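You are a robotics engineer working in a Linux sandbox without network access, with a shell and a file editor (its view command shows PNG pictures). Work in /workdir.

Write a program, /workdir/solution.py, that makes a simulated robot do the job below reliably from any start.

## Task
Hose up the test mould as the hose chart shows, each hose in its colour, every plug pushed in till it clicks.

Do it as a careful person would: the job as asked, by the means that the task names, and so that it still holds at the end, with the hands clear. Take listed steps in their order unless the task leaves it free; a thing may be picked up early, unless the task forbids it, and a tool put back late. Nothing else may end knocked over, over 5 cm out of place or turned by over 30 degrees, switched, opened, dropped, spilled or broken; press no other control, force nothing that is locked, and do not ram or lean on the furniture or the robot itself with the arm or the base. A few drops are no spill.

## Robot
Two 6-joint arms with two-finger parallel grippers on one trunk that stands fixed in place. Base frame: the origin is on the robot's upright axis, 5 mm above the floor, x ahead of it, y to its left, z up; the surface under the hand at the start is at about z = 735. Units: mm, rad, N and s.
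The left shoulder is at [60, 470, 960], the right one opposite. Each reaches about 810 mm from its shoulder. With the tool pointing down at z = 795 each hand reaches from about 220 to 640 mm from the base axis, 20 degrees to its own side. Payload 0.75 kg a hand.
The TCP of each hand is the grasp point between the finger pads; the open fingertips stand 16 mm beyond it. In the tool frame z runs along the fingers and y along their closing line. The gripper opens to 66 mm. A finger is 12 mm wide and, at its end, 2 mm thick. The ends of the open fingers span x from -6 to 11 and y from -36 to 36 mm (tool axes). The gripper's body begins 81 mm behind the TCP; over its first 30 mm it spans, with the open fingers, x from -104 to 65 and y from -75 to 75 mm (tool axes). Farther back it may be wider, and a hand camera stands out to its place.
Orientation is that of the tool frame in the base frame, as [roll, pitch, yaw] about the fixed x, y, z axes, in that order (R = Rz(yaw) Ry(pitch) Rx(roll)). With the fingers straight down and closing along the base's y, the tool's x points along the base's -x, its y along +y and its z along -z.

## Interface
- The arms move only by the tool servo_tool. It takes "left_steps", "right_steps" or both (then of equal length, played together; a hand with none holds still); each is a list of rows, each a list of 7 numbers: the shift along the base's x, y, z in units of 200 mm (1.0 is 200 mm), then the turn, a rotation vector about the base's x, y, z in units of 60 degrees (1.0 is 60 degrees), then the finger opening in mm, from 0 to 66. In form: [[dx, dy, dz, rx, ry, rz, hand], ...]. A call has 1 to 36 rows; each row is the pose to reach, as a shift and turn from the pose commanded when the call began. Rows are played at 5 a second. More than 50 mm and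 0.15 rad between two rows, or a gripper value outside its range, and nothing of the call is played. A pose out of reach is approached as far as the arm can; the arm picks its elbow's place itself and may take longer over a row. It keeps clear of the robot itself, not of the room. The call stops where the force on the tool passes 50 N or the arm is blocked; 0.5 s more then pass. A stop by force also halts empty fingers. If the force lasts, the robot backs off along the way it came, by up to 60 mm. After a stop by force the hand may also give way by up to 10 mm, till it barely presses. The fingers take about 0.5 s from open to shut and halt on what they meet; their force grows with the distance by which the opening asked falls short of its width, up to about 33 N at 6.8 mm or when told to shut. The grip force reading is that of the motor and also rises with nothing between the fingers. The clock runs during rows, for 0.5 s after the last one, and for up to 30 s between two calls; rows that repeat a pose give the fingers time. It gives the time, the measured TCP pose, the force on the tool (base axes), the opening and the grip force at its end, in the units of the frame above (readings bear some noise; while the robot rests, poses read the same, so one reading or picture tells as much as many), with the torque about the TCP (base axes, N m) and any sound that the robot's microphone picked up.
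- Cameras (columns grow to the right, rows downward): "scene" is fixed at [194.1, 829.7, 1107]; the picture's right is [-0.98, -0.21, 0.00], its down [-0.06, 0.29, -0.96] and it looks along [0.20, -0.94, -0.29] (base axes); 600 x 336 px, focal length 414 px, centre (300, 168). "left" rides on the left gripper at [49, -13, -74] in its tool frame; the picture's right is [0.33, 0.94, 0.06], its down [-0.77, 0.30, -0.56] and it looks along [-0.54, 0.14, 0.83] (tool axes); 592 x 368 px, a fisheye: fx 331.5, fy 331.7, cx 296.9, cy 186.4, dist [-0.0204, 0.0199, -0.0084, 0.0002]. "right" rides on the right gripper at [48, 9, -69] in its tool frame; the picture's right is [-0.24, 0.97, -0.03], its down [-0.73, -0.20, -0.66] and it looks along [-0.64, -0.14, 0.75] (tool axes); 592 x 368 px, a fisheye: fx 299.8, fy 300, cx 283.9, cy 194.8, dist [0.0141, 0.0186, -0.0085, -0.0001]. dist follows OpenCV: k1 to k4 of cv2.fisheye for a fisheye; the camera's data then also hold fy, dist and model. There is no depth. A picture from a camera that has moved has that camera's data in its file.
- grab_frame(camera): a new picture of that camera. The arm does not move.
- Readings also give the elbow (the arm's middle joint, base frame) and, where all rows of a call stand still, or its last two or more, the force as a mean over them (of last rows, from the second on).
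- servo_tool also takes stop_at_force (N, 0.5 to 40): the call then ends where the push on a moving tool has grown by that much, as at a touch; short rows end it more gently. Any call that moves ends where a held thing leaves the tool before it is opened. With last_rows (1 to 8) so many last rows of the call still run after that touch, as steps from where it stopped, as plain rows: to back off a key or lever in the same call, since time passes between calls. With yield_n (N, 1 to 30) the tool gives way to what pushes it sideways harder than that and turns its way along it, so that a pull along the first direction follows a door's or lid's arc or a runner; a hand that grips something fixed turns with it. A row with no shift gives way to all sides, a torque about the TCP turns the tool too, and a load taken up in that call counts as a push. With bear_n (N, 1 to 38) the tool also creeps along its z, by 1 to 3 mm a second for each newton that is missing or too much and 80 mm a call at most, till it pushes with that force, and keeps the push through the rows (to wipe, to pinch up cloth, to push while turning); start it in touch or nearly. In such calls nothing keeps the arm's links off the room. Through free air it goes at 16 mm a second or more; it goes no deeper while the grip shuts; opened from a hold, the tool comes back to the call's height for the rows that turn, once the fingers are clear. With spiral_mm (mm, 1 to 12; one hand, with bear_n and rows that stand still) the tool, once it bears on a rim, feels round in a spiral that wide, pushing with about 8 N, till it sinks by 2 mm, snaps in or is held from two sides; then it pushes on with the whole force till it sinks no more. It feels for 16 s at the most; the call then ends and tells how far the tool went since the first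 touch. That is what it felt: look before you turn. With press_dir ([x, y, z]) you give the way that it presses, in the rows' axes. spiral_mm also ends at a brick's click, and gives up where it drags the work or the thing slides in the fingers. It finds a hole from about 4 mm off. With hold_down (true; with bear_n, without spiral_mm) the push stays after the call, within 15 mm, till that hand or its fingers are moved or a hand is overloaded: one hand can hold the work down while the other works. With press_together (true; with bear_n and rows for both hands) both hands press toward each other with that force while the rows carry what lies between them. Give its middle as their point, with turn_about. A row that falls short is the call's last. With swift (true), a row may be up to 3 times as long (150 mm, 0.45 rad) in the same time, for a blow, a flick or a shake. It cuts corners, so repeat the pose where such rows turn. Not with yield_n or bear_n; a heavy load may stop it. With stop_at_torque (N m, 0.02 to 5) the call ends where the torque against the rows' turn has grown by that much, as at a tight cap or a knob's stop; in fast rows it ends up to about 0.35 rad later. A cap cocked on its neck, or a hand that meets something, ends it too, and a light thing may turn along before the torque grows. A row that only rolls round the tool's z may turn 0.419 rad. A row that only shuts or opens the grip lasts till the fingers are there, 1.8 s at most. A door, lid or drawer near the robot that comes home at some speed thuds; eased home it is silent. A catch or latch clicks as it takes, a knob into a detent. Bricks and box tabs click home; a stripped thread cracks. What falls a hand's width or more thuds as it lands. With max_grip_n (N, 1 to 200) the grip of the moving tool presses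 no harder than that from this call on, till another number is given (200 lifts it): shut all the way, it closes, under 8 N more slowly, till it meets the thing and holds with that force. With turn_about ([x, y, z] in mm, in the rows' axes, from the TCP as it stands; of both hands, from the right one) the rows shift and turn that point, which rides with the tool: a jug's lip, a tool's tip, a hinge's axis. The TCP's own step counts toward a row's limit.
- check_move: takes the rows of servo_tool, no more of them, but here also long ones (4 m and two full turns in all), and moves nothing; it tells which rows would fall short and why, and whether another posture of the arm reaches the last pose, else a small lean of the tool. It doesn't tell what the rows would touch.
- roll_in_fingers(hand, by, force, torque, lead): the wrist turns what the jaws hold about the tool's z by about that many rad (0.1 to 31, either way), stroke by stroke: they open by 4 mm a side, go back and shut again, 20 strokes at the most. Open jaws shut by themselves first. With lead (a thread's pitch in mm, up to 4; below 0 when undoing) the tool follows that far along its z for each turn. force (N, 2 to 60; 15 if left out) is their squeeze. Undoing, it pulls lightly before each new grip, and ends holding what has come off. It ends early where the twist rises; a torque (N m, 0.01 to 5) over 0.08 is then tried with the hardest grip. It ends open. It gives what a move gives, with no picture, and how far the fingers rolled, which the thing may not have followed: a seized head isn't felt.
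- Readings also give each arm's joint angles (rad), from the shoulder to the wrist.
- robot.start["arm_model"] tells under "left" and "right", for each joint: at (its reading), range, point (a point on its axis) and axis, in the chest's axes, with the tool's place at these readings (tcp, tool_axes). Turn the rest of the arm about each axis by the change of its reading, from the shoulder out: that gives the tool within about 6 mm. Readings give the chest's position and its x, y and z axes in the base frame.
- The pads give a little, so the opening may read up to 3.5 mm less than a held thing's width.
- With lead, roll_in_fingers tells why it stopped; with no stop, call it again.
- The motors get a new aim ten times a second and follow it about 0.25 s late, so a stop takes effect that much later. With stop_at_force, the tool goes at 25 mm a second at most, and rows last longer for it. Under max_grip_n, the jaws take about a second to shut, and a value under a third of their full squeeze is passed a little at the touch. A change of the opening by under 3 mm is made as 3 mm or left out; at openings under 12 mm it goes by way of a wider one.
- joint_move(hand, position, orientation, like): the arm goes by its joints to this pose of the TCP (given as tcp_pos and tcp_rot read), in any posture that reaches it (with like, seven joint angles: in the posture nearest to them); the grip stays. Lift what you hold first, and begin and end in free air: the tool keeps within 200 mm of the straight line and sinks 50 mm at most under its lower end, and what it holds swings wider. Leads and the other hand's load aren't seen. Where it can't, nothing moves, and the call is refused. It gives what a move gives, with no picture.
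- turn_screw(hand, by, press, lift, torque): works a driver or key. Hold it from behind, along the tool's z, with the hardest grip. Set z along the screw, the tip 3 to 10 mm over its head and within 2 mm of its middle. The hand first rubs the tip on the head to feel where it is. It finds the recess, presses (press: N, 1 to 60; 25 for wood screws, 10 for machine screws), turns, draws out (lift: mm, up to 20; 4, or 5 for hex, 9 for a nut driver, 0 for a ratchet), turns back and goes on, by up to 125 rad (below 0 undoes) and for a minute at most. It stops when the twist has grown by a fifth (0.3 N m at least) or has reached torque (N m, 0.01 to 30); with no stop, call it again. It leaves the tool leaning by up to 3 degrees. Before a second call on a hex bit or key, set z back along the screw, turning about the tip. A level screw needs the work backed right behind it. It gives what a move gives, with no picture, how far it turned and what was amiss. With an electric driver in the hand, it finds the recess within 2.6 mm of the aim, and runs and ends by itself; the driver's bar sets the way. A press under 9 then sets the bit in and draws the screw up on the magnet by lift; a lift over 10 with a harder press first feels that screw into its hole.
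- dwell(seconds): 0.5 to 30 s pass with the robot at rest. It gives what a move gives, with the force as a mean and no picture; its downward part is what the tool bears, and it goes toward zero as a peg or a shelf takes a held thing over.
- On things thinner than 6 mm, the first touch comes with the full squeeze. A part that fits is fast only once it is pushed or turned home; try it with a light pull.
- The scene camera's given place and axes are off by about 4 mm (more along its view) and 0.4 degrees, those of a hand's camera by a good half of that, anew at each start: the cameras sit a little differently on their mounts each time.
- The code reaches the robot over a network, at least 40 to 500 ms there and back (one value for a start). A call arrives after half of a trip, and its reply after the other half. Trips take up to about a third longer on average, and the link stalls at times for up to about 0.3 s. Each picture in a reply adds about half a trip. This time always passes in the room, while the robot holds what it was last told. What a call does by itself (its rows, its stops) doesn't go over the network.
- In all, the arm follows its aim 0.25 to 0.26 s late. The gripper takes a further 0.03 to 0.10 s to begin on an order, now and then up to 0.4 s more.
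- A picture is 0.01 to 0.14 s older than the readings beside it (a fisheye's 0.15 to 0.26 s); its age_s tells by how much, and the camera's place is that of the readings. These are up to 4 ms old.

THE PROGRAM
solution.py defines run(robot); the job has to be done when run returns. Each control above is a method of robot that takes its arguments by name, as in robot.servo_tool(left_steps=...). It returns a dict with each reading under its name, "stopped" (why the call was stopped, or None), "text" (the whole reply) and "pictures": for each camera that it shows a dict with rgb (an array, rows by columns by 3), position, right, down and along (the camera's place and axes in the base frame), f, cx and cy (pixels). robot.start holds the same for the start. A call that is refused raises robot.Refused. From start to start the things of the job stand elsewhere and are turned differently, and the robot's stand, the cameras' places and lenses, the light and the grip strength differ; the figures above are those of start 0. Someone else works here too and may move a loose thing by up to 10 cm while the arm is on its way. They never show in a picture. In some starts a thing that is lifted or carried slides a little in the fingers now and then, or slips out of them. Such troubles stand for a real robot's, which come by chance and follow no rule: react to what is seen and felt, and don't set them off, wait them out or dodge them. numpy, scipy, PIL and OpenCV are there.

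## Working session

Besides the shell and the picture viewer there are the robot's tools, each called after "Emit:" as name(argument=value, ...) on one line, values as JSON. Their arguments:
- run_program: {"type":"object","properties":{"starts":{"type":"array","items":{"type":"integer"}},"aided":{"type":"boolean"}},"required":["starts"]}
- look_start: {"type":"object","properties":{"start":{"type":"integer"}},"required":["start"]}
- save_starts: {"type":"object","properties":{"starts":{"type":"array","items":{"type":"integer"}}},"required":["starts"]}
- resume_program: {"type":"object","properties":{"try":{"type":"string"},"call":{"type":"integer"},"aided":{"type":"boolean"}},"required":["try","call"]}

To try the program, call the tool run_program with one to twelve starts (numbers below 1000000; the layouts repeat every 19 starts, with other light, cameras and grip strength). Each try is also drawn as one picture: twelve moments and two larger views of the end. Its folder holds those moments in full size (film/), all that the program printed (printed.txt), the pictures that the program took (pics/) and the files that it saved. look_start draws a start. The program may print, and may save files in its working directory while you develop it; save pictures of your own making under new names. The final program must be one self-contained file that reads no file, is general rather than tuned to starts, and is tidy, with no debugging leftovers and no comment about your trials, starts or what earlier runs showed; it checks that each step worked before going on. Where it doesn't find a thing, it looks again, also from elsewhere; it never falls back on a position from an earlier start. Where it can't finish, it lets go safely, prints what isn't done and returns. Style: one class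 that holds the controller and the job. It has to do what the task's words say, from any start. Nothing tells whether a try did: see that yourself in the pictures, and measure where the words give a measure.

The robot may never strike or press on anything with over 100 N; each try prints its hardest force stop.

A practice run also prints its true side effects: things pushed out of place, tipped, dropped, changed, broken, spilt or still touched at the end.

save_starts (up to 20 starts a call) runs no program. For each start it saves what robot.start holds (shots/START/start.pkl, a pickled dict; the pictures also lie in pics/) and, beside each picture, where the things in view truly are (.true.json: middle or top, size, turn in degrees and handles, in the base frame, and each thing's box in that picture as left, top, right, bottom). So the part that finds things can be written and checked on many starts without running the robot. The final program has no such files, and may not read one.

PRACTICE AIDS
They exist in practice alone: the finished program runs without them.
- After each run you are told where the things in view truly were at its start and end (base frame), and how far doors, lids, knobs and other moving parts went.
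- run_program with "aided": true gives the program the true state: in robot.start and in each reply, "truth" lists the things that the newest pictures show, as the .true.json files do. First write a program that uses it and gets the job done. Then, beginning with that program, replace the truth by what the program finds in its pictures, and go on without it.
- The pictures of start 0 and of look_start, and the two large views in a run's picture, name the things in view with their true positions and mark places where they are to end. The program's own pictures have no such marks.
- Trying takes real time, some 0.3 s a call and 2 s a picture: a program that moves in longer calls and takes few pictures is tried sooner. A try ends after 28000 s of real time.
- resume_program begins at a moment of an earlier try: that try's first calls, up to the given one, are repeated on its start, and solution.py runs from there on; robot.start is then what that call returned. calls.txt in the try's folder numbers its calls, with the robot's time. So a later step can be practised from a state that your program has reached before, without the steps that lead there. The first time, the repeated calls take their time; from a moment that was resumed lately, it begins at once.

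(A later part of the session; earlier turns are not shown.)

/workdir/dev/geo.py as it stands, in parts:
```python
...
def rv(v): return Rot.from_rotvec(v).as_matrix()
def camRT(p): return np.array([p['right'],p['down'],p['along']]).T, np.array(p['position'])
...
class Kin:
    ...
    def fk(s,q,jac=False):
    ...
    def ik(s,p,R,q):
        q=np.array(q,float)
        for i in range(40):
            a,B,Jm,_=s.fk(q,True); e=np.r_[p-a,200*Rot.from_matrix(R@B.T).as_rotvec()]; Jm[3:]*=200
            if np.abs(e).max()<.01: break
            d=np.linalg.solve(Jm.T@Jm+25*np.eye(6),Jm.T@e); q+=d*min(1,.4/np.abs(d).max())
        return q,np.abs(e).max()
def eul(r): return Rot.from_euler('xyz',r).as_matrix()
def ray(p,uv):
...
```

```bash
cd /workdir
cat > dev/sfm.py <<'E'
import sys,cv2; sys.path.insert(0,'dev')
from geo import *
from scipy.sparse import lil_matrix
def load(run,h):
    L=pickle.load(open(f'runs/{run}/log.pkl','rb')); st=L[0][1]; V=[dict(p=st['pictures'][h],d=st,tag='start')]
    for t,d in L[1:]:
        if 'cmd' in d: last=d
        elif h in d['pictures']: V.append(dict(p=d['pictures'][h],d=last,tag=t))
    for v in V: v['q']=np.array(v['d'][h+'_joint angles'])[J]; v['tcp']=np.array(v['d'][h+'_tcp_pos']); v['R']=eul(v['d'][h+'_tcp_rot'])
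    return st,V
def tracks(V):
    mx=np.percentile([v['p']['rgb'].max(2).astype(int)-v['p']['rgb'].min(2) for v in V],85,axis=0)
    mask=cv2.erode(cv2.medianBlur((mx>22).astype(np.uint8),7),np.ones((11,11)))
    sift=cv2.SIFT_create(contrastThreshold=.015)
    for v in V:
        g=cv2.cvtColor(v['p']['rgb'],cv2.COLOR_RGB2GRAY); k,d=sift.detectAndCompute(g,mask)
        v['uv']=np.array([a.pt for a in k])-.25; v['des']=np.sqrt(d/d.sum(1,keepdims=True)); v['ray']=ray(v['p'],v['uv'])
    par={}
    def find(a):
        while par.setdefault(a,a)!=a: a=par[a]
        return a
    bf=cv2.BFMatcher()
    for i,a in enumerate(V):
        for j,b in enumerate(V[:i]):
            m=np.array([(x.queryIdx,x.trainIdx) for x,y in bf.knnMatch(a['des'],b['des'],k=2) if x.distance<.75*y.distance])
            if len(m)<12: continue
            Ra,Ta=camRT(a['p']); Rb,Tb=camRT(b['p']); ra=a['ray'][m[:,0]]; rb=b['ray'][m[:,1]]
            dep=np.geomspace(70,1500,60)[:,None,None]; X=Ta+dep*(ra@Ra.T)-Tb; X/=np.linalg.norm(X,axis=-1,keepdims=True)
            ok=((X*(rb@Rb.T)).sum(-1).max(0)>np.cos(.1))&(ra[:,2]>.4)&(rb[:,2]>.4); m=m[ok]; ra=ra[ok]; rb=rb[ok]
            if len(m)<12: continue
            E,inl=cv2.findEssentialMat(ra[:,:2]/ra[:,2:],rb[:,:2]/rb[:,2:],np.eye(3),cv2.RANSAC,.999,.003)
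            if inl is None or inl.sum()<12: continue
            for x,y in m[inl.ravel()>0]: par[find((i,x))]=find((j,y))
    T={}
    for a in list(par): T.setdefault(find(a),[]).append(a)
    out=[]
    for t in T.values():
        d={}
        for i,k in t: d.setdefault(i,[]).append(V[i]['uv'][k])
        if len(d)>=3 and all(np.ptp(u,axis=0).max()<1 for u in d.values()): out.append({i:u[0] for i,u in d.items()})
    return out
def skew(v):
    S=np.zeros(v.shape[:-1]+(3,3)); S[...,0,1]=-v[...,2];S[...,0,2]=v[...,1];S[...,1,0]=v[...,2];S[...,1,2]=-v[...,0];S[...,2,0]=-v[...,1];S[...,2,1]=v[...,0]; return S
def ba(V,TR,sp=4,sr=.06):
    n=len(V); R0=np.array([Rot.from_matrix(camRT(v['p'])[0]).as_matrix() for v in V]); T0=np.array([v['p']['position'] for v in V]); C=np.array([v['tcp'] for v in V])
    ci=np.array([i for t in TR for i in t]); pi=np.array([k for k,t in enumerate(TR) for i in t]); b=ray(V[0]['p'],np.array([u for t in TR for u in t.values()])+.5)
    m=len(TR); x=np.zeros((n,6)); X=np.zeros((m,3))
    w=np.einsum('nij,nj->ni',R0[ci],b); Pm=np.eye(3)-w[:,:,None]*w[:,None,:]; A=np.zeros((m,3,3)); B=np.zeros((m,3))
    np.add.at(A,pi,Pm+1e-3*np.eye(3)); np.add.at(B,pi,np.einsum('nij,nj->ni',Pm,T0[ci])+1e-3*(T0[ci]+300*w)); X=np.linalg.solve(A,B[...,None])[...,0]; X0=X.copy()
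    W0=np.r_[[sr**-2]*3,[sp**-2]*3]
    for it in range(45):
        D=Rot.from_rotvec(x[:,:3]).as_matrix(); arm=np.einsum('nij,nj->ni',D,T0-C); R=D@R0; T=C+x[:,3:]+arm
        d=X[pi]-T[ci]; L=np.linalg.norm(d,axis=1)[:,None]; u=d/L; w=np.einsum('nij,nj->ni',R[ci],b)
        r=(u-w)*320/.5; Jp=(np.eye(3)-u[:,:,None]*u[:,None,:])/L[...,None]*640
        Jc=np.concatenate([skew(w)*640+Jp@skew(arm[ci]),-Jp],2)
        c=max(1.5,30*.8**it); e=np.linalg.norm(r,axis=1); ww=1/(1+(e/c)**2)
        U=np.zeros((n,6,6)); Vv=np.zeros((m,3,3)); Wm=np.zeros((n,m,6,3)); gc=np.zeros((n,6)); gp=np.zeros((m,3))
        np.add.at(U,ci,ww[:,None,None]*Jc.transpose(0,2,1)@Jc); np.add.at(Vv,pi,ww[:,None,None]*Jp.transpose(0,2,1)@Jp); Wm[ci,pi]=ww[:,None,None]*Jc.transpose(0,2,1)@Jp
        np.add.at(gc,ci,ww[:,None]*np.einsum('nij,ni->nj',Jc,r)); np.add.at(gp,pi,ww[:,None]*np.einsum('nij,ni->nj',Jp,r))
        U+=np.diag(W0); gc+=W0*x; Vv+=np.eye(3)*1e-4; gp+=1e-5*(X-X0); Vi=np.linalg.inv(Vv)
        Y=(Wm@Vi[None]).transpose(0,2,1,3).reshape(6*n,3*m); Wf=Wm.transpose(0,2,1,3).reshape(6*n,3*m)
        S=-Y@Wf.T
        for i in range(n): S[6*i:6*i+6,6*i:6*i+6]+=U[i]
        dx=-np.linalg.solve(S,gc.ravel()-Y@gp.ravel()); dX=-np.einsum('nij,nj->ni',Vi,gp+(Wf.T@dx).reshape(m,3))
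        x+=dx.reshape(n,6); X+=np.clip(dX,-60,60)
    return x,X,e*.5,ci,pi,b
if __name__=='__main__':
    for run in sys.argv[1:]:
        for h in ('left','right'):
            st,V=load(run,h); TR=tracks(V); x,X,e,ci,pi,b=ba(V,TR)
            print(run,h,len(TR),len(e),np.median(e),(e<1.5).mean())
            for v in V: v['p']={k:a for k,a in v['p'].items() if k!='rgb'}; v['d']={k:a for k,a in v['d'].items() if k!='pictures'}; del v['des']
            pickle.dump((V,x,X,e,ci,pi,b),open(f'w/sfm_{run}_{h}.pkl','wb'))
E
time python3 dev/sfm.py 003_start0 003_start9; python3 -c "
import sys; sys.path.insert(0,'dev')
from geo import *
np.set_printoptions(precision=1)
for run,h in (('003_start0','left'),('003_start9','right')):
    V,x,X,e,ci,pi,b=pickle.load(open(f'w/sfm_{run}_{h}.pkl','rb')); K=Kin(V[0]['d'],h)
    for i,v in enumerate(V):
        Jm=K.fk(v['q'],True)[2]
        print('%5s %4d'%(v['tag'],((ci==i)&(e<1.5)).sum()),np.degrees(v['q']).round().astype(int),np.degrees(x[i,:3]),x[i,3:],'tool',np.degrees(v['R'].T@x[i,:3]))
"
```

```text
003_start0 left 945 6492 0.3194281767655488 0.8750770178681454
003_start0 right 1318 10554 0.31039008237648436 0.8960583664961153
003_start9 left 1005 7600 0.3177806376783475 0.8927631578947368
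003_start9 right 1219 9301 0.3288175837878599 0.9033437264810236
start   38 [52 18 69  0 94 52] [4.4 3.5 2.8] [ 15.9   1.2 -12.5] tool [-4.4  3.5 -2.8]
   hi    0 [ 14 -13 115   3  87  14] [0. 0. 0.] [0. 0. 0.] tool [0. 0. 0.]
   hi    9 [36  3 98  6 87 35] [ 1.6  3.6 -0.1] [  9.5   4.7 -15.5] tool [-1.6  3.6 -0.2]
   hi   20 [50 24 69  8 94 51] [1.5 4.6 0.9] [11.4 17.1  1.5] tool [-1.4  4.6 -1.2]
   hi    7 [63 36 51  1 92 43] [4.1 0.8 3.3] [ 6.1  6.4 -8.2] tool [-3.6  2.2 -3.3]
   hi   28 [ 50   0 116  -3  55  22] [3.6 1.1 0.7] [  9.2  -4.6 -14.8] tool [-2.6  2.7 -0.3]
   hi   51 [ 59   2 116 -23  61  90] [ 2.3 -0.5  0.5] [13.9  2.6 -7.6] tool [-2.1 -1.3  0.2]
   lo   58 [ 45   5 127 -26  27  50] [ 3.5 -0.3 -0.2] [  0.8 -10.9  -8.9] tool [-3.1  0.7  1.6]
   lo  156 [ 61  21 108 -47  45  97] [ 2.  -1.8  0.9] [ 1.4 -2.7  0.4] tool [-2.1 -2.   0.3]
   lo  151 [ 65  36  82 -41  57  92] [ 2.5 -2.2  3.8] [ 1.9  1.3 -0.7] tool [-4.  -2.4 -1.8]
   lo   30 [ 63  51  54 -17  62  54] [ 4.7 -2.4  4.3] [  1.4   7.8 -11.9] tool [-6.3 -1.1 -2.2]
   lo   69 [ 63  57  56 -38  58  85] [ 4.  -2.7  5.1] [-1.9  8.  -0.2] tool [-6.  -3.  -2.1]
   lo   78 [ 61  49  75 -43  50  91] [ 3.3 -3.3  3.9] [-2.3  2.8  2.4] tool [-4.8 -3.4 -1.6]
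   lo  197 [ 58  41  90 -48  43  97] [ 3.  -3.2  2.7] [-3.8 -0.7  4. ] tool [-3.9 -3.4 -0.7]
   lo  146 [ 55  33 101 -51  40  98] [ 2.7 -2.8  1.8] [-4.  -3.1  3.3] tool [-3.1 -3.  -0.1]
   lo   76 [ 52  30 111 -61  33 107] [ 2.6 -3.2  0.6] [-1.3 -6.3  5. ] tool [-2.3 -3.3  0.8]
   lo   64 [ 47  25 121 -70  29 113] [ 2.3 -3.3 -0.4] [  2.4 -10.3   4.5] tool [-1.4 -3.5  1.5]
   lo   77 [ 59  32  96 -41  62 116] [ 3.  -3.1  1.7] [-2.1 -2.   5.4] tool [-1.6 -4.2 -1. ]
   lo   57 [ 47  18 122 -41   9  50] [ 3.1 -0.5 -0.2] [-3.9 -8.  -7.2] tool [-2.2  1.4  1.7]
   lo  314 [ 58  40  90 -49  43  97] [ 3.  -3.   2.7] [-4.2 -0.7  3.4] tool [-3.8 -3.3 -0.6]
 fine  319 [ 58  40  90 -49  43  97] [ 3.  -3.   2.7] [-4.1 -0.6  3.3] tool [-3.8 -3.2 -0.6]
 fine  269 [ 58  40  91 -49  42  97] [ 3.  -3.1  2.6] [-3.9 -1.1  3.7] tool [-3.8 -3.3 -0.6]
 fine  212 [ 58  40  92 -49  42  97] [ 3.  -3.1  2.6] [-3.9 -1.1  3.8] tool [-3.8 -3.3 -0.6]
 fine  206 [ 57  40  93 -50  42  98] [ 3.  -3.2  2.5] [-4.1 -1.4  3.9] tool [-3.7 -3.3 -0.5]
 fine  220 [ 57  40  92 -49  42  98] [ 3.  -3.1  2.6] [-3.9 -1.2  3.9] tool [-3.7 -3.4 -0.5]
 fine  300 [ 58  40  91 -49  43  97] [ 3.  -3.   2.7] [-4.1 -0.8  3.6] tool [-3.8 -3.2 -0.6]
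 fine  302 [ 58  40  90 -48  43  97] [ 3.  -3.   2.7] [-4.2 -0.8  3.7] tool [-3.8 -3.3 -0.7]
 fine  293 [ 58  40  90 -48  44  96] [ 3.  -3.   2.7] [-4.4 -0.8  3.4] tool [-3.8 -3.2 -0.7]
 fine  287 [ 58  40  90 -47  44  96] [ 3.  -3.   2.7] [-3.9 -0.9  3.4] tool [-3.8 -3.2 -0.7]
 fine  275 [ 58  39  90 -47  44  95] [ 3.  -3.   2.7] [-4.  -0.6  3.2] tool [-3.8 -3.1 -0.7]
 fine  305 [ 58  39  90 -47  44  95] [ 3.  -2.9  2.7] [-4.2 -0.8  3.3] tool [-3.8 -3.1 -0.7]
 fine  322 [ 58  40  90 -48  43  97] [ 3.  -3.   2.8] [-4.1 -1.   3.3] tool [-3.8 -3.2 -0.7]
 fine  288 [ 57  41  89 -48  43  96] [ 3.1 -2.9  2.9] [-4.9 -0.6  3.6] tool [-4.  -3.2 -0.7]
 fine  257 [ 58  41  90 -48  43  97] [ 3.  -3.1  2.8] [-4.1 -0.5  3.8] tool [-3.9 -3.3 -0.7]
 fine  200 [ 59  41  91 -49  43  98] [ 3.  -3.2  2.6] [-3.4 -0.7  4. ] tool [-3.8 -3.4 -0.7]
start  111 [51 13 78  0 90 51] [0.1 1.7 0.1] [ 11.5  -5.5 -21.5] tool [-0.1  1.7 -0.2]
   hi   26 [ 14 -14 116   3  87  13] [0.9 4.6 2.4] [ 8.2 22.  -6.3] tool [-0.5  4.6 -2.5]
   hi   39 [36  4 97  6 87 35] [0.1 2.2 0.6] [  6.4  10.4 -19.1] tool [ 0.   2.2 -0.6]
   hi   34 [50 24 68  8 94 51] [-0.1  1.4 -0.2] [  7.7  -8.6 -19.6] tool [0.1 1.4 0.2]
   hi   33 [63 36 51  0 93 43] [-0.5  0.6 -1.4] [ 16.4 -13.6 -16. ] tool [0.2 0.7 1.4]
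   hi   55 [ 50   0 116  -3  55  21] [-0.1 -0.1  1.3] [  9.3   8.1 -14.2] tool [-0.1 -0.  -1.3]
   hi  102 [ 59   2 115 -23  61  90] [-0.6 -0.   0.7] [ 11.8   5.6 -10. ] tool [ 0.2 -0.2 -0.9]
   lo  117 [ 47  -1 133 -30  32  64] [-0.8 -0.9  1.7] [ 6.7 16.7 -8.6] tool [ 0.1 -0.8 -1.9]
   lo  196 [ 61  17 111 -46  51 103] [-0.6 -0.5  0.6] [ 3.   3.7 -1.5] tool [ 0.1 -0.6 -0.7]
   lo  234 [ 65  33  85 -40  61  97] [-0.8 -0.9 -0.9] [ 3.5 -6.9 -1.8] tool [ 1.  -1.1  0.4]
   lo   70 [ 61  47  61 -18  62  61] [-1.  -1.2 -1.6] [  3.3 -14.8  -2.4] tool [ 1.6 -1.1  1.1]
   lo  166 [ 61  52  63 -40  60  92] [-1.  -1.8 -1.7] [ -3.6 -14.    5.2] tool [ 1.5 -1.9  1. ]
   lo  177 [ 59  44  81 -44  53  98] [-1.1 -1.7 -0.9] [-3.4 -6.6  6.3] tool [ 1.1 -1.9  0.3]
   lo  316 [ 57  37  96 -48  47 103] [-1.  -1.5 -0.1] [-4.7 -0.7  6.3] tool [ 0.7 -1.7 -0.3]
   lo  225 [ 55  28 106 -50  44 104] [-0.7 -1.2  0.6] [-4.9  3.3  3.5] tool [ 0.  -1.3 -0.7]
   lo  149 [ 52  25 118 -59  37 113] [-0.9 -1.1  1.3] [-3.9  9.5  4.7] tool [-0.2 -1.3 -1.4]
   lo  124 [ 48  19 128 -67  33 119] [-0.9 -1.   1.9] [-1.  15.4  4.6] tool [-0.6 -1.2 -1.9]
   lo   65 [ 58  28 101 -39  65 122] [-0.6 -0.9  0.3] [-2.1  2.4  0.6] tool [-0.3 -1.  -0.2]
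   lo  118 [ 48  12 128 -61  13  78] [-0.5 -0.9  1.7] [-1.7 10.5 -1.3] tool [-0.2 -0.6 -1.8]
   lo  370 [ 57  35  96 -49  46 103] [-0.9 -1.4 -0.1] [-5.4 -0.5  5. ] tool [ 0.6 -1.6 -0.3]
 fine  357 [ 57  36  96 -49  46 103] [-1.  -1.4 -0.2] [-5.3 -1.   5.1] tool [ 0.6 -1.6 -0.2]
 fine  412 [ 57  36  95 -48  47 103] [-1.  -1.4 -0.2] [-5.  -1.1  5.4] tool [ 0.6 -1.6 -0.2]
 fine  425 [ 58  36  94 -48  47 103] [-1.  -1.4 -0.2] [-5.  -1.7  5.3] tool [ 0.6 -1.6 -0.2]
 fine  400 [ 58  37  94 -48  47 103] [-1.  -1.4 -0.3] [-4.8 -1.9  5.1] tool [ 0.7 -1.6 -0.1]
 fine  361 [ 58  37  94 -48  47 103] [-1.  -1.4 -0.2] [-4.6 -1.5  5.5] tool [ 0.7 -1.6 -0.2]
 fine  331 [ 58  37  96 -48  47 103] [-1.  -1.5 -0.1] [-4.6 -1.   5.7] tool [ 0.6 -1.7 -0.3]
 fine  351 [ 58  36  96 -48  47 103] [-1.  -1.5 -0.1] [-4.5 -0.8  5.5] tool [ 0.6 -1.6 -0.3]
 fine  389 [ 58  36  96 -48  47 103] [-0.9 -1.4 -0.1] [-4.6 -1.1  5.3] tool [ 0.6 -1.6 -0.2]
 fine  392 [ 58  36  96 -48  47 102] [-0.9 -1.4 -0.1] [-4.2 -0.9  5. ] tool [ 0.6 -1.6 -0.2]
 fine  362 [ 58  35  96 -47  48 102] [-0.9 -1.4 -0.1] [-4.5 -0.9  4.6] tool [ 0.5 -1.5 -0.2]
 fine  401 [ 58  35  96 -48  47 102] [-0.9 -1.4 -0.1] [-4.6 -1.1  4.8] tool [ 0.5 -1.5 -0.2]
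 fine  432 [ 58  35  96 -48  47 103] [-0.9 -1.4 -0.1] [-4.7 -1.1  5. ] tool [ 0.6 -1.5 -0.2]
 fine  373 [ 56  36  94 -48  47 102] [-1.  -1.4 -0.2] [-6.1 -1.3  5. ] tool [ 0.7 -1.6 -0.2]
 fine  353 [ 57  36  95 -48  47 103] [-1.  -1.4 -0.2] [-5.1 -1.2  5.2] tool [ 0.6 -1.6 -0.2]
 fine  336 [ 58  36  97 -49  47 105] [-1.  -1.5 -0.1] [-3.6 -0.5  5.8] tool [ 0.6 -1.6 -0.3]
real	0m51.386s
user	0m48.315s
sys	0m3.726s
```

```bash
cd /workdir; export OMP_NUM_THREADS=1; (python3 dev/sfm.py 003_start1 003_start4 >/dev/null &  python3 dev/sfm.py 003_start5 003_start14 >/dev/null; wait)
cat > dev/fitmodel.py <<'E'
import sys; sys.path.insert(0,'dev')
from geo import *
from sfm import skew
np.set_printoptions(precision=1)
def model(K,v,th,names):
    g=dict(zip(names,th)); q=v['q'].copy(); G=lambda n:g.get(n,0.)
    p0,R0,Jm,P=K.fk(q,True); ax=Jm[3:].T
    com=[(P[1]+P[2])/2,(P[2]+P[4])/2,(P[4]+p0)/2]; ms=[1.,1.,1.]
    tq=np.array([sum(m*ax[j]@np.cross(c-P[j],[0,0,-1]) for c,m in list(zip(com,ms))[k:]) for j,k in enumerate([0,0,1,2,2,2])])/np.array([1,1000,500,100,100,100])
    q2=q+np.array([G('o%d'%j)+G('s%d'%j)*(q[j]-[1,.6,1.6,-.7,.8,1.6][j])+G('g%d'%j)*tq[j] for j in range(6)])*np.pi/180
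    p,R,Jm,P=K.fk(q2,True)
    p=p+G('l1')*(P[2]-P[1])/306+G('l2')*(P[4]-P[2])/300+R@[G('cx'),G('cy'),G('cz')]
    R=R@rv(np.radians([G('rx'),G('ry'),G('rz')]))
    return np.r_[Rot.from_matrix(R@R0.T).as_rotvec(),p-p0]
SIG=dict(o=4,s=2,g=2,l=5,c=3,r=.5)
def fit(run,h,names,sig=SIG):
    V,xf,X,e,ci,pi,b=pickle.load(open(f'w/sfm_{run}_{h}.pkl','rb')); K=Kin(V[0]['d'],h)
    keep=[i for i,v in enumerate(V) if v['tag']!='fine' and ((ci==i)&(e<1.5)).sum()>15]
    ok=(e<1.2)&np.isin(ci,keep); ok&=np.bincount(pi[ok],minlength=len(X))[pi]>=3; ci=np.searchsorted(keep,ci[ok]); u,pi=np.unique(pi[ok],return_inverse=True); X=X[u]; b=b[ok]; V=[V[i] for i in keep]; x=xf[keep]
    n=len(V); m=len(X); R0=np.array([Rot.from_matrix(camRT(v['p'])[0]).as_matrix() for v in V]); T0=np.array([v['p']['position'] for v in V]); C=np.array([v['tcp'] for v in V])
    th=np.zeros(len(names)); S0=np.array([sig[k[0]] for k in names],float); W0=np.tile(np.r_[[.0012**-2]*3,[.4**-2]*3],n)
    for it in range(14):
        f=np.array([model(K,v,th,names) for v in V]).ravel()
        if it in (0,3,7): A=np.array([(np.array([model(K,v,th+np.eye(len(th))[k]*.01,names) for v in V]).ravel()-f)/.01 for k in range(len(th))]).T
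        D=Rot.from_rotvec(x[:,:3]).as_matrix(); arm=np.einsum('nij,nj->ni',D,T0-C); R=D@R0; T=C+x[:,3:]+arm
        d=X[pi]-T[ci]; L=np.linalg.norm(d,axis=1)[:,None]; u=d/L; w=np.einsum('nij,nj->ni',R[ci],b)
        r=(u-w)*640; Jp=(np.eye(3)-u[:,:,None]*u[:,None,:])/L[...,None]*640
        Jc=np.concatenate([skew(w)*640+Jp@skew(arm[ci]),-Jp],2); e=np.linalg.norm(r,axis=1); ww=1/(1+(e/(2 if it>7 else 20))**2)
        U=np.zeros((n,6,6)); Vv=np.zeros((m,3,3)); Wm=np.zeros((n,m,6,3)); gc=np.zeros((n,6)); gp=np.zeros((m,3))
        np.add.at(U,ci,ww[:,None,None]*Jc.transpose(0,2,1)@Jc); np.add.at(Vv,pi,ww[:,None,None]*Jp.transpose(0,2,1)@Jp); Wm[ci,pi]=ww[:,None,None]*Jc.transpose(0,2,1)@Jp
        np.add.at(gc,ci,ww[:,None]*np.einsum('nij,ni->nj',Jc,r)); np.add.at(gp,pi,ww[:,None]*np.einsum('nij,ni->nj',Jp,r))
        Vi=np.linalg.inv(Vv+np.eye(3)*1e-4); Y=(Wm@Vi[None]).transpose(0,2,1,3).reshape(6*n,3*m); Wf=Wm.transpose(0,2,1,3).reshape(6*n,3*m); S=-Y@Wf.T
        for i in range(n): S[6*i:6*i+6,6*i:6*i+6]+=U[i]
        rr=x.ravel()-f
        H=np.block([[S+np.diag(W0),-W0[:,None]*A],[-A.T*W0,A.T*W0@A+np.diag(S0**-2)]]); g=np.r_[gc.ravel()-Y@gp.ravel()+W0*rr,-A.T@(W0*rr)+th/S0**2]
        dd=-np.linalg.solve(H,g); dx=dd[:6*n]; th+=dd[6*n:]; x=x+dx.reshape(n,6); X=X+np.clip(-np.einsum('nij,nj->ni',Vi,gp+(Wf.T@dx).reshape(m,3)),-60,60)
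    cost=(4*np.log1p((e/2)**2)).sum()+(W0*rr**2).sum()+((th/S0)**2).sum()
    return th,cost,(W0*rr**2).sum(),n,np.sqrt(np.diag(np.linalg.inv(H))[6*n:]),X
O='o1 o2 o3 o4 o5 cx cy cz rx ry'.split()
if __name__=='__main__':
  for run in sys.argv[1:]:
    for h in ('left','right'):
        for ex in ([],'g1 g2 g3 g4'.split(),'s0 s1 s2 s3 s4 s5'.split(),'l1 l2'.split()):
            th,c,c2,n,sd,X=fit('003_start'+run,h,O+ex); print(run,h,n,'%.0f %.0f'%(c,c2),th)
E
python3 dev/fitmodel.py 0 9 1 > w/o1 & python3 dev/fitmodel.py 4 5 14 > w/o2; wait; cat w/o1 w/o2
```

```text
0 left 17 1621 178 [-0.5 -0.5 -3.4  3.   3.  -4.3 -2.4 -2.6  0.   0.1]
0 left 17 1592 175 [-0.2 -1.1 -3.4  3.   2.9 -4.2 -2.6 -5.   0.   0.3 -0.1  0.5 -0.3 -0.6]
0 left 17 1409 202 [ 0.2 -0.8 -3.2  2.8  2.8 -6.5 -2.8 -6.8  0.2  0.2 -1.3 -1.3 -1.   0.  -0.2 -0.2]
0 left 17 1011 159 [ -0.5  -0.4  -3.3   2.9   3.1  -7.5  -0.6 -12.4  -0.    0.1 -28.4 -27.6]
0 right 20 1932 273 [-0.  -0.8  0.5  1.3  2.3 -9.2  0.5  2.   0.5  0.4]
0 right 20 1829 268 [ 0.4 -0.9  0.4  1.4  2.3 -8.9  1.3  0.8  0.3  0.6  0.   0.2  0.5 -0.4]
0 right 20 1140 197 [  1.2  -1.5   0.6   0.9   2.2 -11.9   1.5  -4.9   0.4   0.4  -2.1  -2.3  -1.5   0.2  -0.3   0.1]
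0 right 20 1643 247 [ -0.   -0.7   0.5   1.3   2.3 -13.1  -0.7 -12.4   0.5   0.4 -34.3 -34.4]
9 left 19 2220 211 [-0.2 -0.1  0.7  1.9  0.3  2.5 -0.1 -1.8 -0.1 -0.1]
9 left 19 2091 213 [ 0.3 -1.3  0.6  2.1  0.1  2.4 -0.4 -3.5  0.  -0.  -0.   1.2  0.2 -0.8]
9 left 19 930 146 [ 1.  -0.4  0.9  1.4  0.1 -1.7 -0.6 -8.8 -0.1 -0.1 -2.1 -2.3 -1.8  0.2 -0.6 -0. ]
9 left 19 878 98 [  0.   -0.1   0.7   1.8   0.3  -4.5   1.4 -17.7  -0.1  -0.1 -40.7 -41.8]
9 right 20 2435 141 [ 0.1 -0.3 -1.8  0.5 -0.6  1.1  1.4 -2.2 -0.1 -0.2]
9 right 20 2355 137 [-0.2  0.3 -1.9  0.7 -0.5  1.3  1.6 -2.3 -0.2 -0.2  0.2 -0.7  0.  -0. ]
9 right 20 1537 158 [ 0.9 -0.9 -1.8  0.2 -0.6 -0.   1.3 -6.  -0.2 -0.3 -1.1 -1.  -0.4  0.5  0.2  0.1]
9 right 20 1175 96 [  0.1  -0.2  -1.8   0.4  -0.5  -5.    0.3 -16.2  -0.1  -0.3 -37.5 -35.8]
1 left 18 2642 316 [-0.2 -0.6  1.8 -1.8 -0.7 -1.9  2.8 -1.1 -0.1  0. ]
1 left 18 2316 326 [ 1.1 -1.8  1.6 -1.8 -0.9 -1.8  2.1 -1.   0.2 -0.1 -0.5  1.1  1.  -0.5]
1 left 18 1040 171 [ 1.8 -1.9  1.9 -2.3 -1.  -5.4  1.5 -7.9  0.1 -0.2 -2.6 -3.  -1.8  0.2 -0.3  0.1]
1 left 18 1238 172 [ -0.   -0.5   1.8  -1.9  -0.7  -9.    3.8 -21.1  -0.   -0.1 -54.3 -53.4]
1 right 16 562 12 [-0.5  0.2  0.4  0.5  1.9 -0.5  0.7 -2.2  0.1 -0.1]
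1 right 16 558 12 [-0.3 -0.4  0.3  0.6  1.9 -0.6  0.9 -3.1  0.1 -0.1 -0.1  0.5 -0.1 -0.2]
1 right 16 552 11 [-0.2 -0.1  0.4  0.4  1.9 -1.3  0.7 -4.2  0.1 -0.2 -0.5 -0.6 -0.4  0.1 -0.1  0.1]
1 right 16 561 12 [-0.5  0.2  0.4  0.5  1.9 -0.9  0.6 -3.4  0.1 -0.1 -3.1 -3.1]
4 left 20 1344 104 [-0.1 -0.2 -4.6  0.5 -1.8 -0.4 -1.6  1.3  0.3  0.1]
4 left 20 1293 107 [ 0.  -0.6 -4.7  0.6 -1.8 -0.5 -1.8 -0.4  0.3  0.2 -0.   0.3 -0.3 -0.3]
4 left 20 955 98 [ 0.6 -0.6 -4.7  0.2 -1.7 -2.6 -1.5 -2.9  0.3  0.1 -1.4 -1.3 -0.9  0.4 -0.1  0.1]
4 left 20 866 67 [ -0.   -0.1  -4.6   0.4  -1.7  -5.2   0.4 -11.5   0.3   0.1 -32.2 -32.4]
4 right 20 568 41 [ 0.2 -0.2 -2.4  1.7  0.8 -5.5  1.6  1.4  0.2  0.1]
4 right 20 552 27 [ 0.3 -0.  -2.4  1.8  0.9 -5.   2.   0.7  0.1  0.2 -0.1 -0.3  0.1 -0.4]
4 right 20 563 37 [ 0.3 -0.4 -2.3  1.7  0.9 -5.5  1.7  1.   0.1  0.1 -0.1 -0.   0.1  0.   0.1  0. ]
4 right 20 565 37 [ 0.1 -0.1 -2.4  1.7  0.9 -6.1  1.4 -0.   0.2  0.1 -4.9 -3.6]
5 left 18 2925 260 [-0.5 -0.1  2.3 -2.6 -0.  -2.9  1.3 -0.2 -0.4  0.2]
5 left 18 2586 269 [-0.2 -1.7  2.1 -2.5 -0.3 -3.6  1.3 -2.8 -0.4  0.4 -0.2  1.4 -0.8 -0.5]
5 left 18 1725 250 [ 1.  -0.9  2.5 -3.  -0.3 -6.6  0.4 -7.  -0.4  0.4 -2.2 -2.1 -1.5  0.1 -0.4 -0.2]
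5 left 18 1271 132 [ -0.4   0.2   2.3  -2.8  -0.   -9.    3.  -18.   -0.3   0.2 -46.1 -46.1]
5 right 21 2006 247 [-0.2 -0.9  0.2  2.2 -1.5 -1.3  0.9 -4.7 -0.1  0.2]
5 right 21 1992 245 [-0.4 -0.6  0.1  2.4 -1.4 -0.9  1.3 -5.9 -0.2  0.4  0.2 -0.4  0.3 -0.5]
5 right 21 1512 214 [ 0.5 -1.6  0.3  2.1 -1.7 -2.8  1.3 -9.5 -0.2  0.2 -1.2 -1.1 -0.6  0.2  0.2  0.1]
5 right 21 1674 217 [ -0.4  -0.9   0.2   2.2  -1.5  -6.2  -0.9 -17.4  -0.1   0.2 -36.  -33.8]
14 left 20 2119 440 [ 0.4 -0.  -0.7 -1.1  0.9  0.6 -2.   1.2  0.3 -0.1]
14 left 20 1985 414 [ 0.6 -0.1 -0.8 -1.1  0.9  1.3 -2.2  0.   0.3  0.1  0.1  0.1  0.2 -0.6]
14 left 20 1782 390 [ 0.5  0.3 -0.7 -1.5  0.6 -0.5 -2.  -0.6  0.5 -0.2 -1.  -1.3 -1.  -0.  -0.2  0.1]
14 left 20 1777 323 [  0.3   0.1  -0.7  -1.2   0.9  -6.2   0.5 -15.9   0.3  -0.1 -43.4 -42.2]
14 right 18 1237 101 [ 0.8 -0.4 -2.5  1.1 -1.8 -0.6  2.2 -2.6 -0.3 -0.1]
14 right 18 1222 105 [-0.3  0.5 -2.5  1.2 -1.7 -0.7  1.9 -3.1 -0.3 -0.   0.4 -0.8 -0.2  0. ]
14 right 18 1179 110 [ 0.8 -0.3 -2.6  0.8 -1.6 -2.3  1.5 -4.3 -0.1 -0.1 -1.3 -0.8 -0.7  0.4 -0.4 -0.2]
14 right 18 1176 104 [  0.6  -0.4  -2.5   1.1  -1.8  -3.6   1.7  -9.   -0.3  -0.1 -17.3 -16. ]
```

```bash
cd /workdir; export OMP_NUM_THREADS=1
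sed -i 's/X=X+np.clip(-np.einsum(.nij,nj->ni.,Vi,gp+(Wf.T@dx).reshape(m,3)),-60,60)/dX=-np.einsum("nij,nj->ni",Vi,gp+(Wf.T@dx).reshape(m,3)); X=X+dX*np.minimum(1,.3*np.linalg.norm(X-T.mean(0),axis=1)\/np.linalg.norm(dX,axis=1))[:,None]/; s/range(14)/range(24)/; s/it>7/it>12/; s/(0,3,7)/(0,3,7,14)/; s/np.eye(3)\*1e-4/np.eye(3)*1e-6/' dev/fitmodel.py
python3 dev/fitmodel.py 0 9 1 > w/o1 & python3 dev/fitmodel.py 4 5 14 > w/o2; wait; cat w/o1 w/o2
```

```text
0 left 17 519 95 [-0.4  0.2 -3.1  2.4  3.3 -1.7 -1.4  0.3  0.   0.1]
0 left 17 513 89 [ 0.3 -0.6 -3.1  2.4  3.2 -1.8 -1.8 -0.8  0.1  0.2 -0.3  0.7 -0.  -0.3]
0 left 17 512 87 [-0.5  0.1 -3.   2.6  3.1 -1.7 -2.  -0.4  0.2  0.2  0.4  0.2  0.2 -0.2  0.3 -0. ]
0 left 17 518 94 [-0.5  0.2 -3.1  2.4  3.4 -1.8 -1.4  0.3  0.   0.1 -0.9 -0.2]
0 right 20 780 94 [-0.2 -0.2  0.7  1.1  2.5 -7.8 -0.1  3.5  0.4  0.3]
0 right 20 769 84 [-0.2  0.1  0.7  1.1  2.5 -7.6  0.2  3.   0.4  0.4  0.1 -0.3  0.2 -0.3]
0 right 20 770 88 [-0.  -0.4  0.7  1.1  2.5 -8.2  0.   2.5  0.4  0.3 -0.3 -0.1 -0.1  0.   0.1  0.1]
0 right 20 779 94 [-0.2 -0.2  0.7  1.1  2.5 -7.9 -0.2  3.   0.4  0.3 -1.  -1. ]
9 left 19 517 16 [ 0.1  0.2  0.8  1.6  0.3  3.1  0.  -0.5 -0.  -0.1]
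9 left 19 515 15 [-0.   0.2  0.8  1.7  0.3  3.2 -0.  -1.  -0.  -0.   0.1 -0.   0.  -0.2]
9 left 19 511 13 [ 0.2  0.1  0.8  1.7  0.3  2.7 -0.1 -1.9  0.  -0.  -0.2 -0.   0.   0.   0.1  0. ]
9 left 19 516 16 [ 0.1  0.1  0.8  1.7  0.3  3.1  0.1 -0.9 -0.  -0.1 -0.1 -1. ]
9 right 20 687 12 [ 0.1 -0.  -1.7  0.2 -0.4  2.   1.3 -1.2  0.  -0.2]
9 right 20 686 11 [ 0.2 -0.  -1.7  0.2 -0.4  2.1  1.4 -1.3  0.  -0.2 -0.  -0.1 -0.1 -0.1]
9 right 20 683 12 [ 0.2 -0.2 -1.7  0.1 -0.4  2.1  1.3 -1.7 -0.  -0.3 -0.1 -0.1  0.   0.1  0.1  0.1]
9 right 20 686 12 [ 0.1 -0.  -1.7  0.2 -0.4  2.   1.3 -1.1  0.  -0.2 -0.5  0.2]
1 left 18 644 21 [ 0.1 -0.3  1.9 -2.1 -0.7 -1.4  2.3  0.8  0.  -0. ]
1 left 18 639 19 [ 0.3 -0.4  1.9 -2.  -0.7 -1.2  2.1  0.5  0.1  0.  -0.1  0.   0.1 -0.2]
1 left 18 638 20 [ 0.3 -0.6  1.9 -2.  -0.8 -1.8  2.1 -0.6  0.1  0.  -0.1 -0.   0.1  0.   0.2 -0. ]
1 left 18 644 21 [ 0.1 -0.3  1.9 -2.1 -0.7 -1.5  2.3  0.8  0.  -0.  -0.4 -0.2]
1 right 16 529 6 [-0.4  0.3  0.5  0.5  2.   0.   0.9 -1.8  0.1 -0.1]
1 right 16 528 6 [-0.2  0.   0.4  0.5  1.9  0.1  1.1 -2.2  0.1 -0.1 -0.1  0.2  0.  -0.2]
1 right 16 528 6 [-0.3  0.2  0.5  0.5  2.  -0.   0.9 -2.1  0.1 -0.1 -0.1 -0.1 -0.   0.   0.   0. ]
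1 right 16 529 6 [-0.4  0.3  0.5  0.5  2.   0.1  0.9 -1.5  0.1 -0.1  0.7  0.7]
4 left 20 590 15 [-0.   0.3 -4.5  0.2 -1.5  0.2 -1.3  2.5  0.3  0.1]
4 left 20 589 15 [-0.1  0.2 -4.5  0.2 -1.5  0.1 -1.2  2.3  0.3  0.1  0.   0.1 -0.1  0. ]
4 left 20 587 14 [-0.   0.2 -4.5  0.2 -1.5  0.  -1.3  1.7  0.3  0.1 -0.1 -0.1 -0.   0.1  0.1  0. ]
4 left 20 589 15 [-0.   0.3 -4.5  0.2 -1.5  0.  -1.2  1.8  0.3  0.1 -1.2 -1.5]
4 right 20 564 39 [ 0.2 -0.1 -2.4  1.7  0.9 -5.5  1.6  1.4  0.2  0.1]
4 right 20 549 26 [ 0.3  0.  -2.4  1.8  0.9 -5.   2.   0.8  0.1  0.2 -0.1 -0.3  0.1 -0.4]
4 right 20 560 35 [ 0.2 -0.4 -2.3  1.8  0.9 -5.3  1.7  1.3  0.1  0.1 -0.   0.1  0.2  0.   0.1  0. ]
4 right 20 561 36 [ 0.1 -0.1 -2.4  1.7  0.9 -5.6  1.6  1.5  0.2  0.1 -1.3 -0. ]
5 left 18 885 53 [-0.2  0.5  2.6 -2.9  0.1  0.2  1.3  2.1 -0.3  0.1]
5 left 18 882 52 [-0.1  0.2  2.5 -2.9  0.   0.1  1.2  1.3 -0.3  0.2 -0.   0.2 -0.2 -0.2]
5 left 18 881 50 [-0.   0.3  2.6 -2.9 -0.1 -0.4  1.   1.2 -0.2  0.2 -0.1 -0.1 -0.1 -0.1  0.1 -0.1]
5 left 18 884 52 [-0.2  0.5  2.6 -2.9  0.   0.   1.4  1.5 -0.3  0.1 -1.  -1.6]
5 right 21 889 73 [-0.3 -0.6  0.4  2.  -1.4 -0.   0.5 -3.1 -0.1  0.1]
5 right 21 885 70 [-0.5 -0.3  0.3  2.  -1.4  0.1  0.6 -3.6 -0.1  0.2  0.1 -0.3 -0.  -0.2]
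5 right 21 884 71 [-0.3 -0.7  0.4  2.  -1.5 -0.1  0.7 -3.9 -0.2  0.1 -0.1  0.   0.  -0.   0.1  0. ]
5 right 21 885 71 [-0.3 -0.5  0.4  2.  -1.4  0.1  0.6 -2.5 -0.1  0.1 -0.3  1.4]
14 left 20 1493 251 [ 0.2  0.4 -0.6 -1.3  1.1  1.2 -2.   1.5  0.3 -0.1]
14 left 20 1477 235 [ 0.2  0.3 -0.6 -1.4  1.1  1.5 -1.9  0.6  0.2  0.  -0.   0.2 -0.3 -0.3]
14 left 20 1446 203 [ 0.2  0.2 -0.6 -1.3  0.8  1.4 -2.5  1.4  0.5 -0.1 -0.  -0.2 -0.  -0.2  0.1 -0. ]
14 left 20 1493 250 [ 0.2  0.4 -0.6 -1.3  1.1  1.  -1.9  0.9  0.3 -0.1 -1.5 -1.5]
14 right 18 640 37 [ 0.8 -0.2 -2.4  0.8 -1.7  0.3  2.3 -2.1 -0.2 -0.1]
14 right 18 639 36 [ 0.8 -0.4 -2.3  0.8 -1.7  0.2  2.3 -2.4 -0.2 -0.1 -0.1  0.1 -0.2 -0.1]
14 right 18 635 35 [ 0.9 -0.2 -2.3  0.8 -1.7 -0.2  2.3 -2.1 -0.2 -0.1 -0.2 -0.2 -0.2 -0.  -0.2 -0.1]
14 right 18 640 38 [ 0.8 -0.2 -2.4  0.8 -1.7  0.3  2.3 -1.9 -0.2 -0.1  0.1  0.4]
```

```bash
cd /workdir
cat > dev/fric.py <<'E'
import sys; sys.path.insert(0,'dev')
from geo import *
np.set_printoptions(precision=1)
def data(s,h):
    L=pickle.load(open(f'runs/003_start{s}/log.pkl','rb')); K=Kin(L[0][1],h); out=[]; qp=K.at
    for t,d in L:
        if 'cmd' in d and d['cmd'][0]==h:
            if 'out of reach' in d['text']: break
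            q=np.array(d[h+'_joint angles'])[J]; p,R,Jm,P=K.fk(q,True); qc,e=K.ik(d['cmd'][1],d['cmd'][2],q)
            tau=Jm.T@np.r_[np.array(d[h+'_wrist_force'])/1000,d[h+'_moment']]
            out.append((q,q-qp,qc-q,tau,t)); qp=q
    return out
if __name__=='__main__':
  for s in (0,1,4,5,9,14):
    for h in ('left','right'):
        D=data(s,h); lag=np.array([d[2] for d in D]); tau=np.array([d[3] for d in D]); o=''
        for j in range(6):
            c=np.polyfit(-tau[:,j],lag[:,j],1); o+=' | k%4.0f b%3.0f e%.1f r%3.0f'%(1/c[0],c[1]*1e3,1e3*np.std(lag[:,j]-np.polyval(c,-tau[:,j])),1e3*np.ptp(lag[:,j]))
        print(s,h[0],len(D),o)
  for d in data(1,'right'): print('%4s'%d[4],' '.join('%5d'%x for x in d[1]*1e3),'|',' '.join('%3d'%x for x in d[2]*1e3),'|',' '.join('%5.2f'%x for x in -d[3]))
E
python3 dev/fric.py
```

```text
0 l 36  | k 579 b  1 e3.2 r 15 | k 123 b 11 e9.5 r 40 | k 207 b-26 e14.1 r 75 | k 215 b  8 e24.7 r141 | k-437 b 11 e9.5 r 45 | k -14 b -5 e23.8 r148
0 r 19  | k 997 b  1 e3.3 r 11 | k 131 b  8 e8.9 r 33 | k 306 b-12 e10.4 r 49 | k  32 b  9 e20.7 r101 | k-2271 b  5 e8.7 r 27 | k-539 b -5 e19.1 r100
1 l 19  | k 408 b  2 e3.4 r 16 | k 100 b  8 e10.0 r 40 | k 369 b-18 e7.1 r 35 | k  13 b 11 e26.6 r141 | k3133 b  9 e11.7 r 47 | k -11 b -7 e26.7 r134
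1 r 35  | k1135 b  4 e4.6 r 20 | k 155 b 10 e12.5 r 39 | k 247 b-23 e17.4 r 82 | k 184 b -6 e16.0 r 92 | k-1409 b 10 e15.7 r 55 | k -70 b  8 e16.7 r 92
4 l 19  | k-746 b  0 e2.5 r 10 | k  96 b  8 e10.4 r 38 | k 395 b-16 e10.7 r 47 | k  34 b -9 e60.7 r283 | k2264 b  7 e8.7 r 33 | k  -7 b 13 e62.8 r296
4 r 19  | k2668 b -0 e4.0 r 16 | k  75 b 16 e9.8 r 42 | k 329 b-17 e12.1 r 58 | k  35 b  6 e19.0 r 88 | k-820 b  5 e9.2 r 31 | k -32 b -1 e18.2 r 86
5 l 36  | k 639 b  3 e3.9 r 14 | k 151 b  8 e9.6 r 34 | k 221 b-19 e14.4 r 68 | k 124 b  1 e23.1 r133 | k-662 b 10 e12.7 r 42 | k -28 b  0 e21.9 r132
5 r 19  | k 475 b  1 e2.9 r 10 | k 155 b  6 e9.1 r 30 | k 330 b-13 e9.7 r 41 | k  26 b  9 e16.1 r 81 | k-2246 b  5 e8.7 r 36 | k-136 b -1 e15.9 r 75
9 l 37  | k 436 b  5 e3.8 r 14 | k 152 b 11 e8.1 r 33 | k 199 b-24 e9.6 r 50 | k 349 b -0 e13.7 r 62 | k-874 b 14 e13.0 r 56 | k -33 b  5 e11.7 r 52
9 r 37  | k 406 b -1 e4.8 r 19 | k  99 b  9 e9.3 r 34 | k 204 b-19 e12.9 r 66 | k-140 b 11 e11.3 r 39 | k-419 b  6 e8.7 r 39 | k -41 b -7 e9.0 r 39
14 l 19  | k12673 b  1 e4.7 r 17 | k 296 b  7 e9.8 r 33 | k 238 b-11 e7.1 r 46 | k  16 b 13 e13.0 r 70 | k-329 b  2 e8.8 r 40 | k  78 b -6 e18.0 r 78
14 r 37  | k 370 b  0 e4.7 r 18 | k 103 b 19 e10.6 r 38 | k 234 b-26 e20.6 r105 | k-161 b  8 e14.0 r 48 | k-540 b  8 e14.7 r 65 | k 117 b -4 e12.4 r 55
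      -794  -865  1150    14  -311  -784 |  17   1  24 -15 -23  14 | -0.13  0.30  1.94 -0.19  1.12 -0.08
  hi   -54   173  -133    38   137   -62 |  13   8  10 -10 -23  12 | -0.22 -0.30 -2.09 -0.08 -0.93 -0.07
  hi   378   293  -310    54   -12   369 |  11  12 -13  -5  -1  13 | -0.33 -0.71 -2.26  0.07 -0.98  0.08
  hi   269   351  -501    30   119   284 |   0  19 -28  -2   7   1 |  0.42 -1.05 -2.76  0.42 -1.64  0.06
  hi   211   225  -322  -129   -11  -133 |   4   9 -11  -8  -2   0 |  0.04 -1.52 -3.28 -0.07 -2.40 -0.09
  hi  -223  -644  1151   -61  -665  -373 |   6   7  -2 -21 -13  14 | -0.13  0.10  2.44 -0.12  1.45 -0.13
  hi   159    40   -20  -344   102  1180 |   0  22 -15   1  -7  12 |  0.58 -0.42 -2.25 -0.13 -1.18  0.05
  lo  -376   243  -119   220  -498 -1164 |   7  22 -17 -44  -8  46 | -0.33 -0.34 -2.27 -0.24 -1.11 -0.06
  lo   278   210  -275  -512   189   933 |   6  20 -23 -16  11  28 |  1.00 -0.11 -2.13 -0.17 -1.32  0.05
  lo   122   272  -483    77   237   -43 |   0  18 -34  -3  15   2 |  1.18 -0.63 -2.84 -0.27 -2.12 -0.03
  lo   -68   236  -203     4   -57   -45 |  -2  21 -51   0  20  -4 |  1.11 -0.28 -2.54 -0.19 -2.38 -0.07
  lo   -56  -128   296   -67  -160    62 |   0 -10 -25  -1  20   5 | -1.00 -0.49  2.38  0.21  1.92  0.03
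  lo   -58  -146   202   -25   -77     2 |   1  -9 -18  -6  16   7 | -1.14 -0.98  1.88  0.03  1.56 -0.05
  lo   -74   -64   199  -112  -142    81 |   3  -4 -19  -7  18  14 | -0.28 -0.89  1.94  0.30  1.14  0.05
  lo   -87   -87   166   -95  -103    40 |   5   1 -25  -3  21  14 | -0.68 -1.05  1.46  0.15  0.92  0.02
  lo   220   119  -417   212   634   311 |   0  23 -44   8  17   3 |  0.88 -0.84 -2.59 -0.34 -1.56  0.11
  lo  -220  -207   403   820  -788 -1875 |   4  -7  -2 -82 -16  83 | -0.61 -0.92  1.09 -0.10  0.69 -0.02
  lo   214   354  -534  -801   475  1442 |   5  22 -46   1  22   3 |  0.98 -0.14 -2.29 -0.22 -1.65  0.03
fine     2     9   -16     2     9     0 |   7  21 -47   4  22   0 |  1.43 -0.29 -2.44 -0.09 -1.79  0.05
fine     4    10   -20     7    10     0 |   6  20 -44   1  20  -4 |  0.64 -0.44 -2.65 -0.36 -1.79 -0.01
fine     3     7   -16     3     7    -3 |   6  21 -45   2  22  -5 |  1.31 -0.22 -2.42 -0.17 -1.81 -0.02
fine     3     9   -18     5     9    -4 |   7  21 -44   2  22  -6 |  1.08 -0.71 -2.84 -0.30 -1.94 -0.02
fine     0     0    16    -7   -14     0 |   0   4 -26   0  18   2 | -1.37  0.46  1.83  0.09  1.29  0.03
fine    -5    -3    33    -8   -16     9 |  -1  -9 -25   0  17   1 | -1.35 -0.74  1.90  0.10  1.72  0.05
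fine     0    -7     0     3     4     0 |  -1  -9 -26   1  20  -5 | -1.27 -1.05  1.92 -0.02  1.94 -0.07
fine    -1    -7     0     5     5    -9 |   0  -9 -27   1  21  -3 | -1.44 -1.09  1.45 -0.05  1.68 -0.00
fine     0    -4     2     6     5    -4 |   0 -12 -30   0  22  -5 | -0.56 -0.78  1.27  0.07  1.28 -0.03
fine     0    -5     0     7     9   -12 |   0 -14 -31  -2  20   0 | -0.49 -2.21 -0.49 -0.25  0.54 -0.02
fine     0     0    -2    -9   -10     6 |   0   0 -27  -2  17   6 | -0.78 -0.11  1.84  0.18  1.37  0.03
fine     0     0     2   -11   -13    17 |   0  13 -27  -1  17   3 | -0.01  0.80  1.48  0.32  0.71  0.07
fine   -16    10   -17    11     0   -21 |   0  24 -52   3  26  -8 |  0.40 -0.69 -2.92 -0.46 -1.85 -0.03
fine     9     0    19   -11    -1    21 |   6   3 -29  -1  18   3 | -0.24  0.25  1.98  0.30  1.30  0.01
fine    13    -8    34   -13    -7    26 |   9  -8 -24  -2  18   9 | -1.09 -0.30  2.31  0.23  1.79  0.06
      -254  -819   637   697   439  -653 |   2   4   7  -8  -7   8 | -0.22  0.37  2.72 -0.17  1.71 -0.06
      -381  -436   243     8   191  -378 |   8   6  29 -16 -29  10 | -0.07  0.18  2.06 -0.12  1.30 -0.07
```

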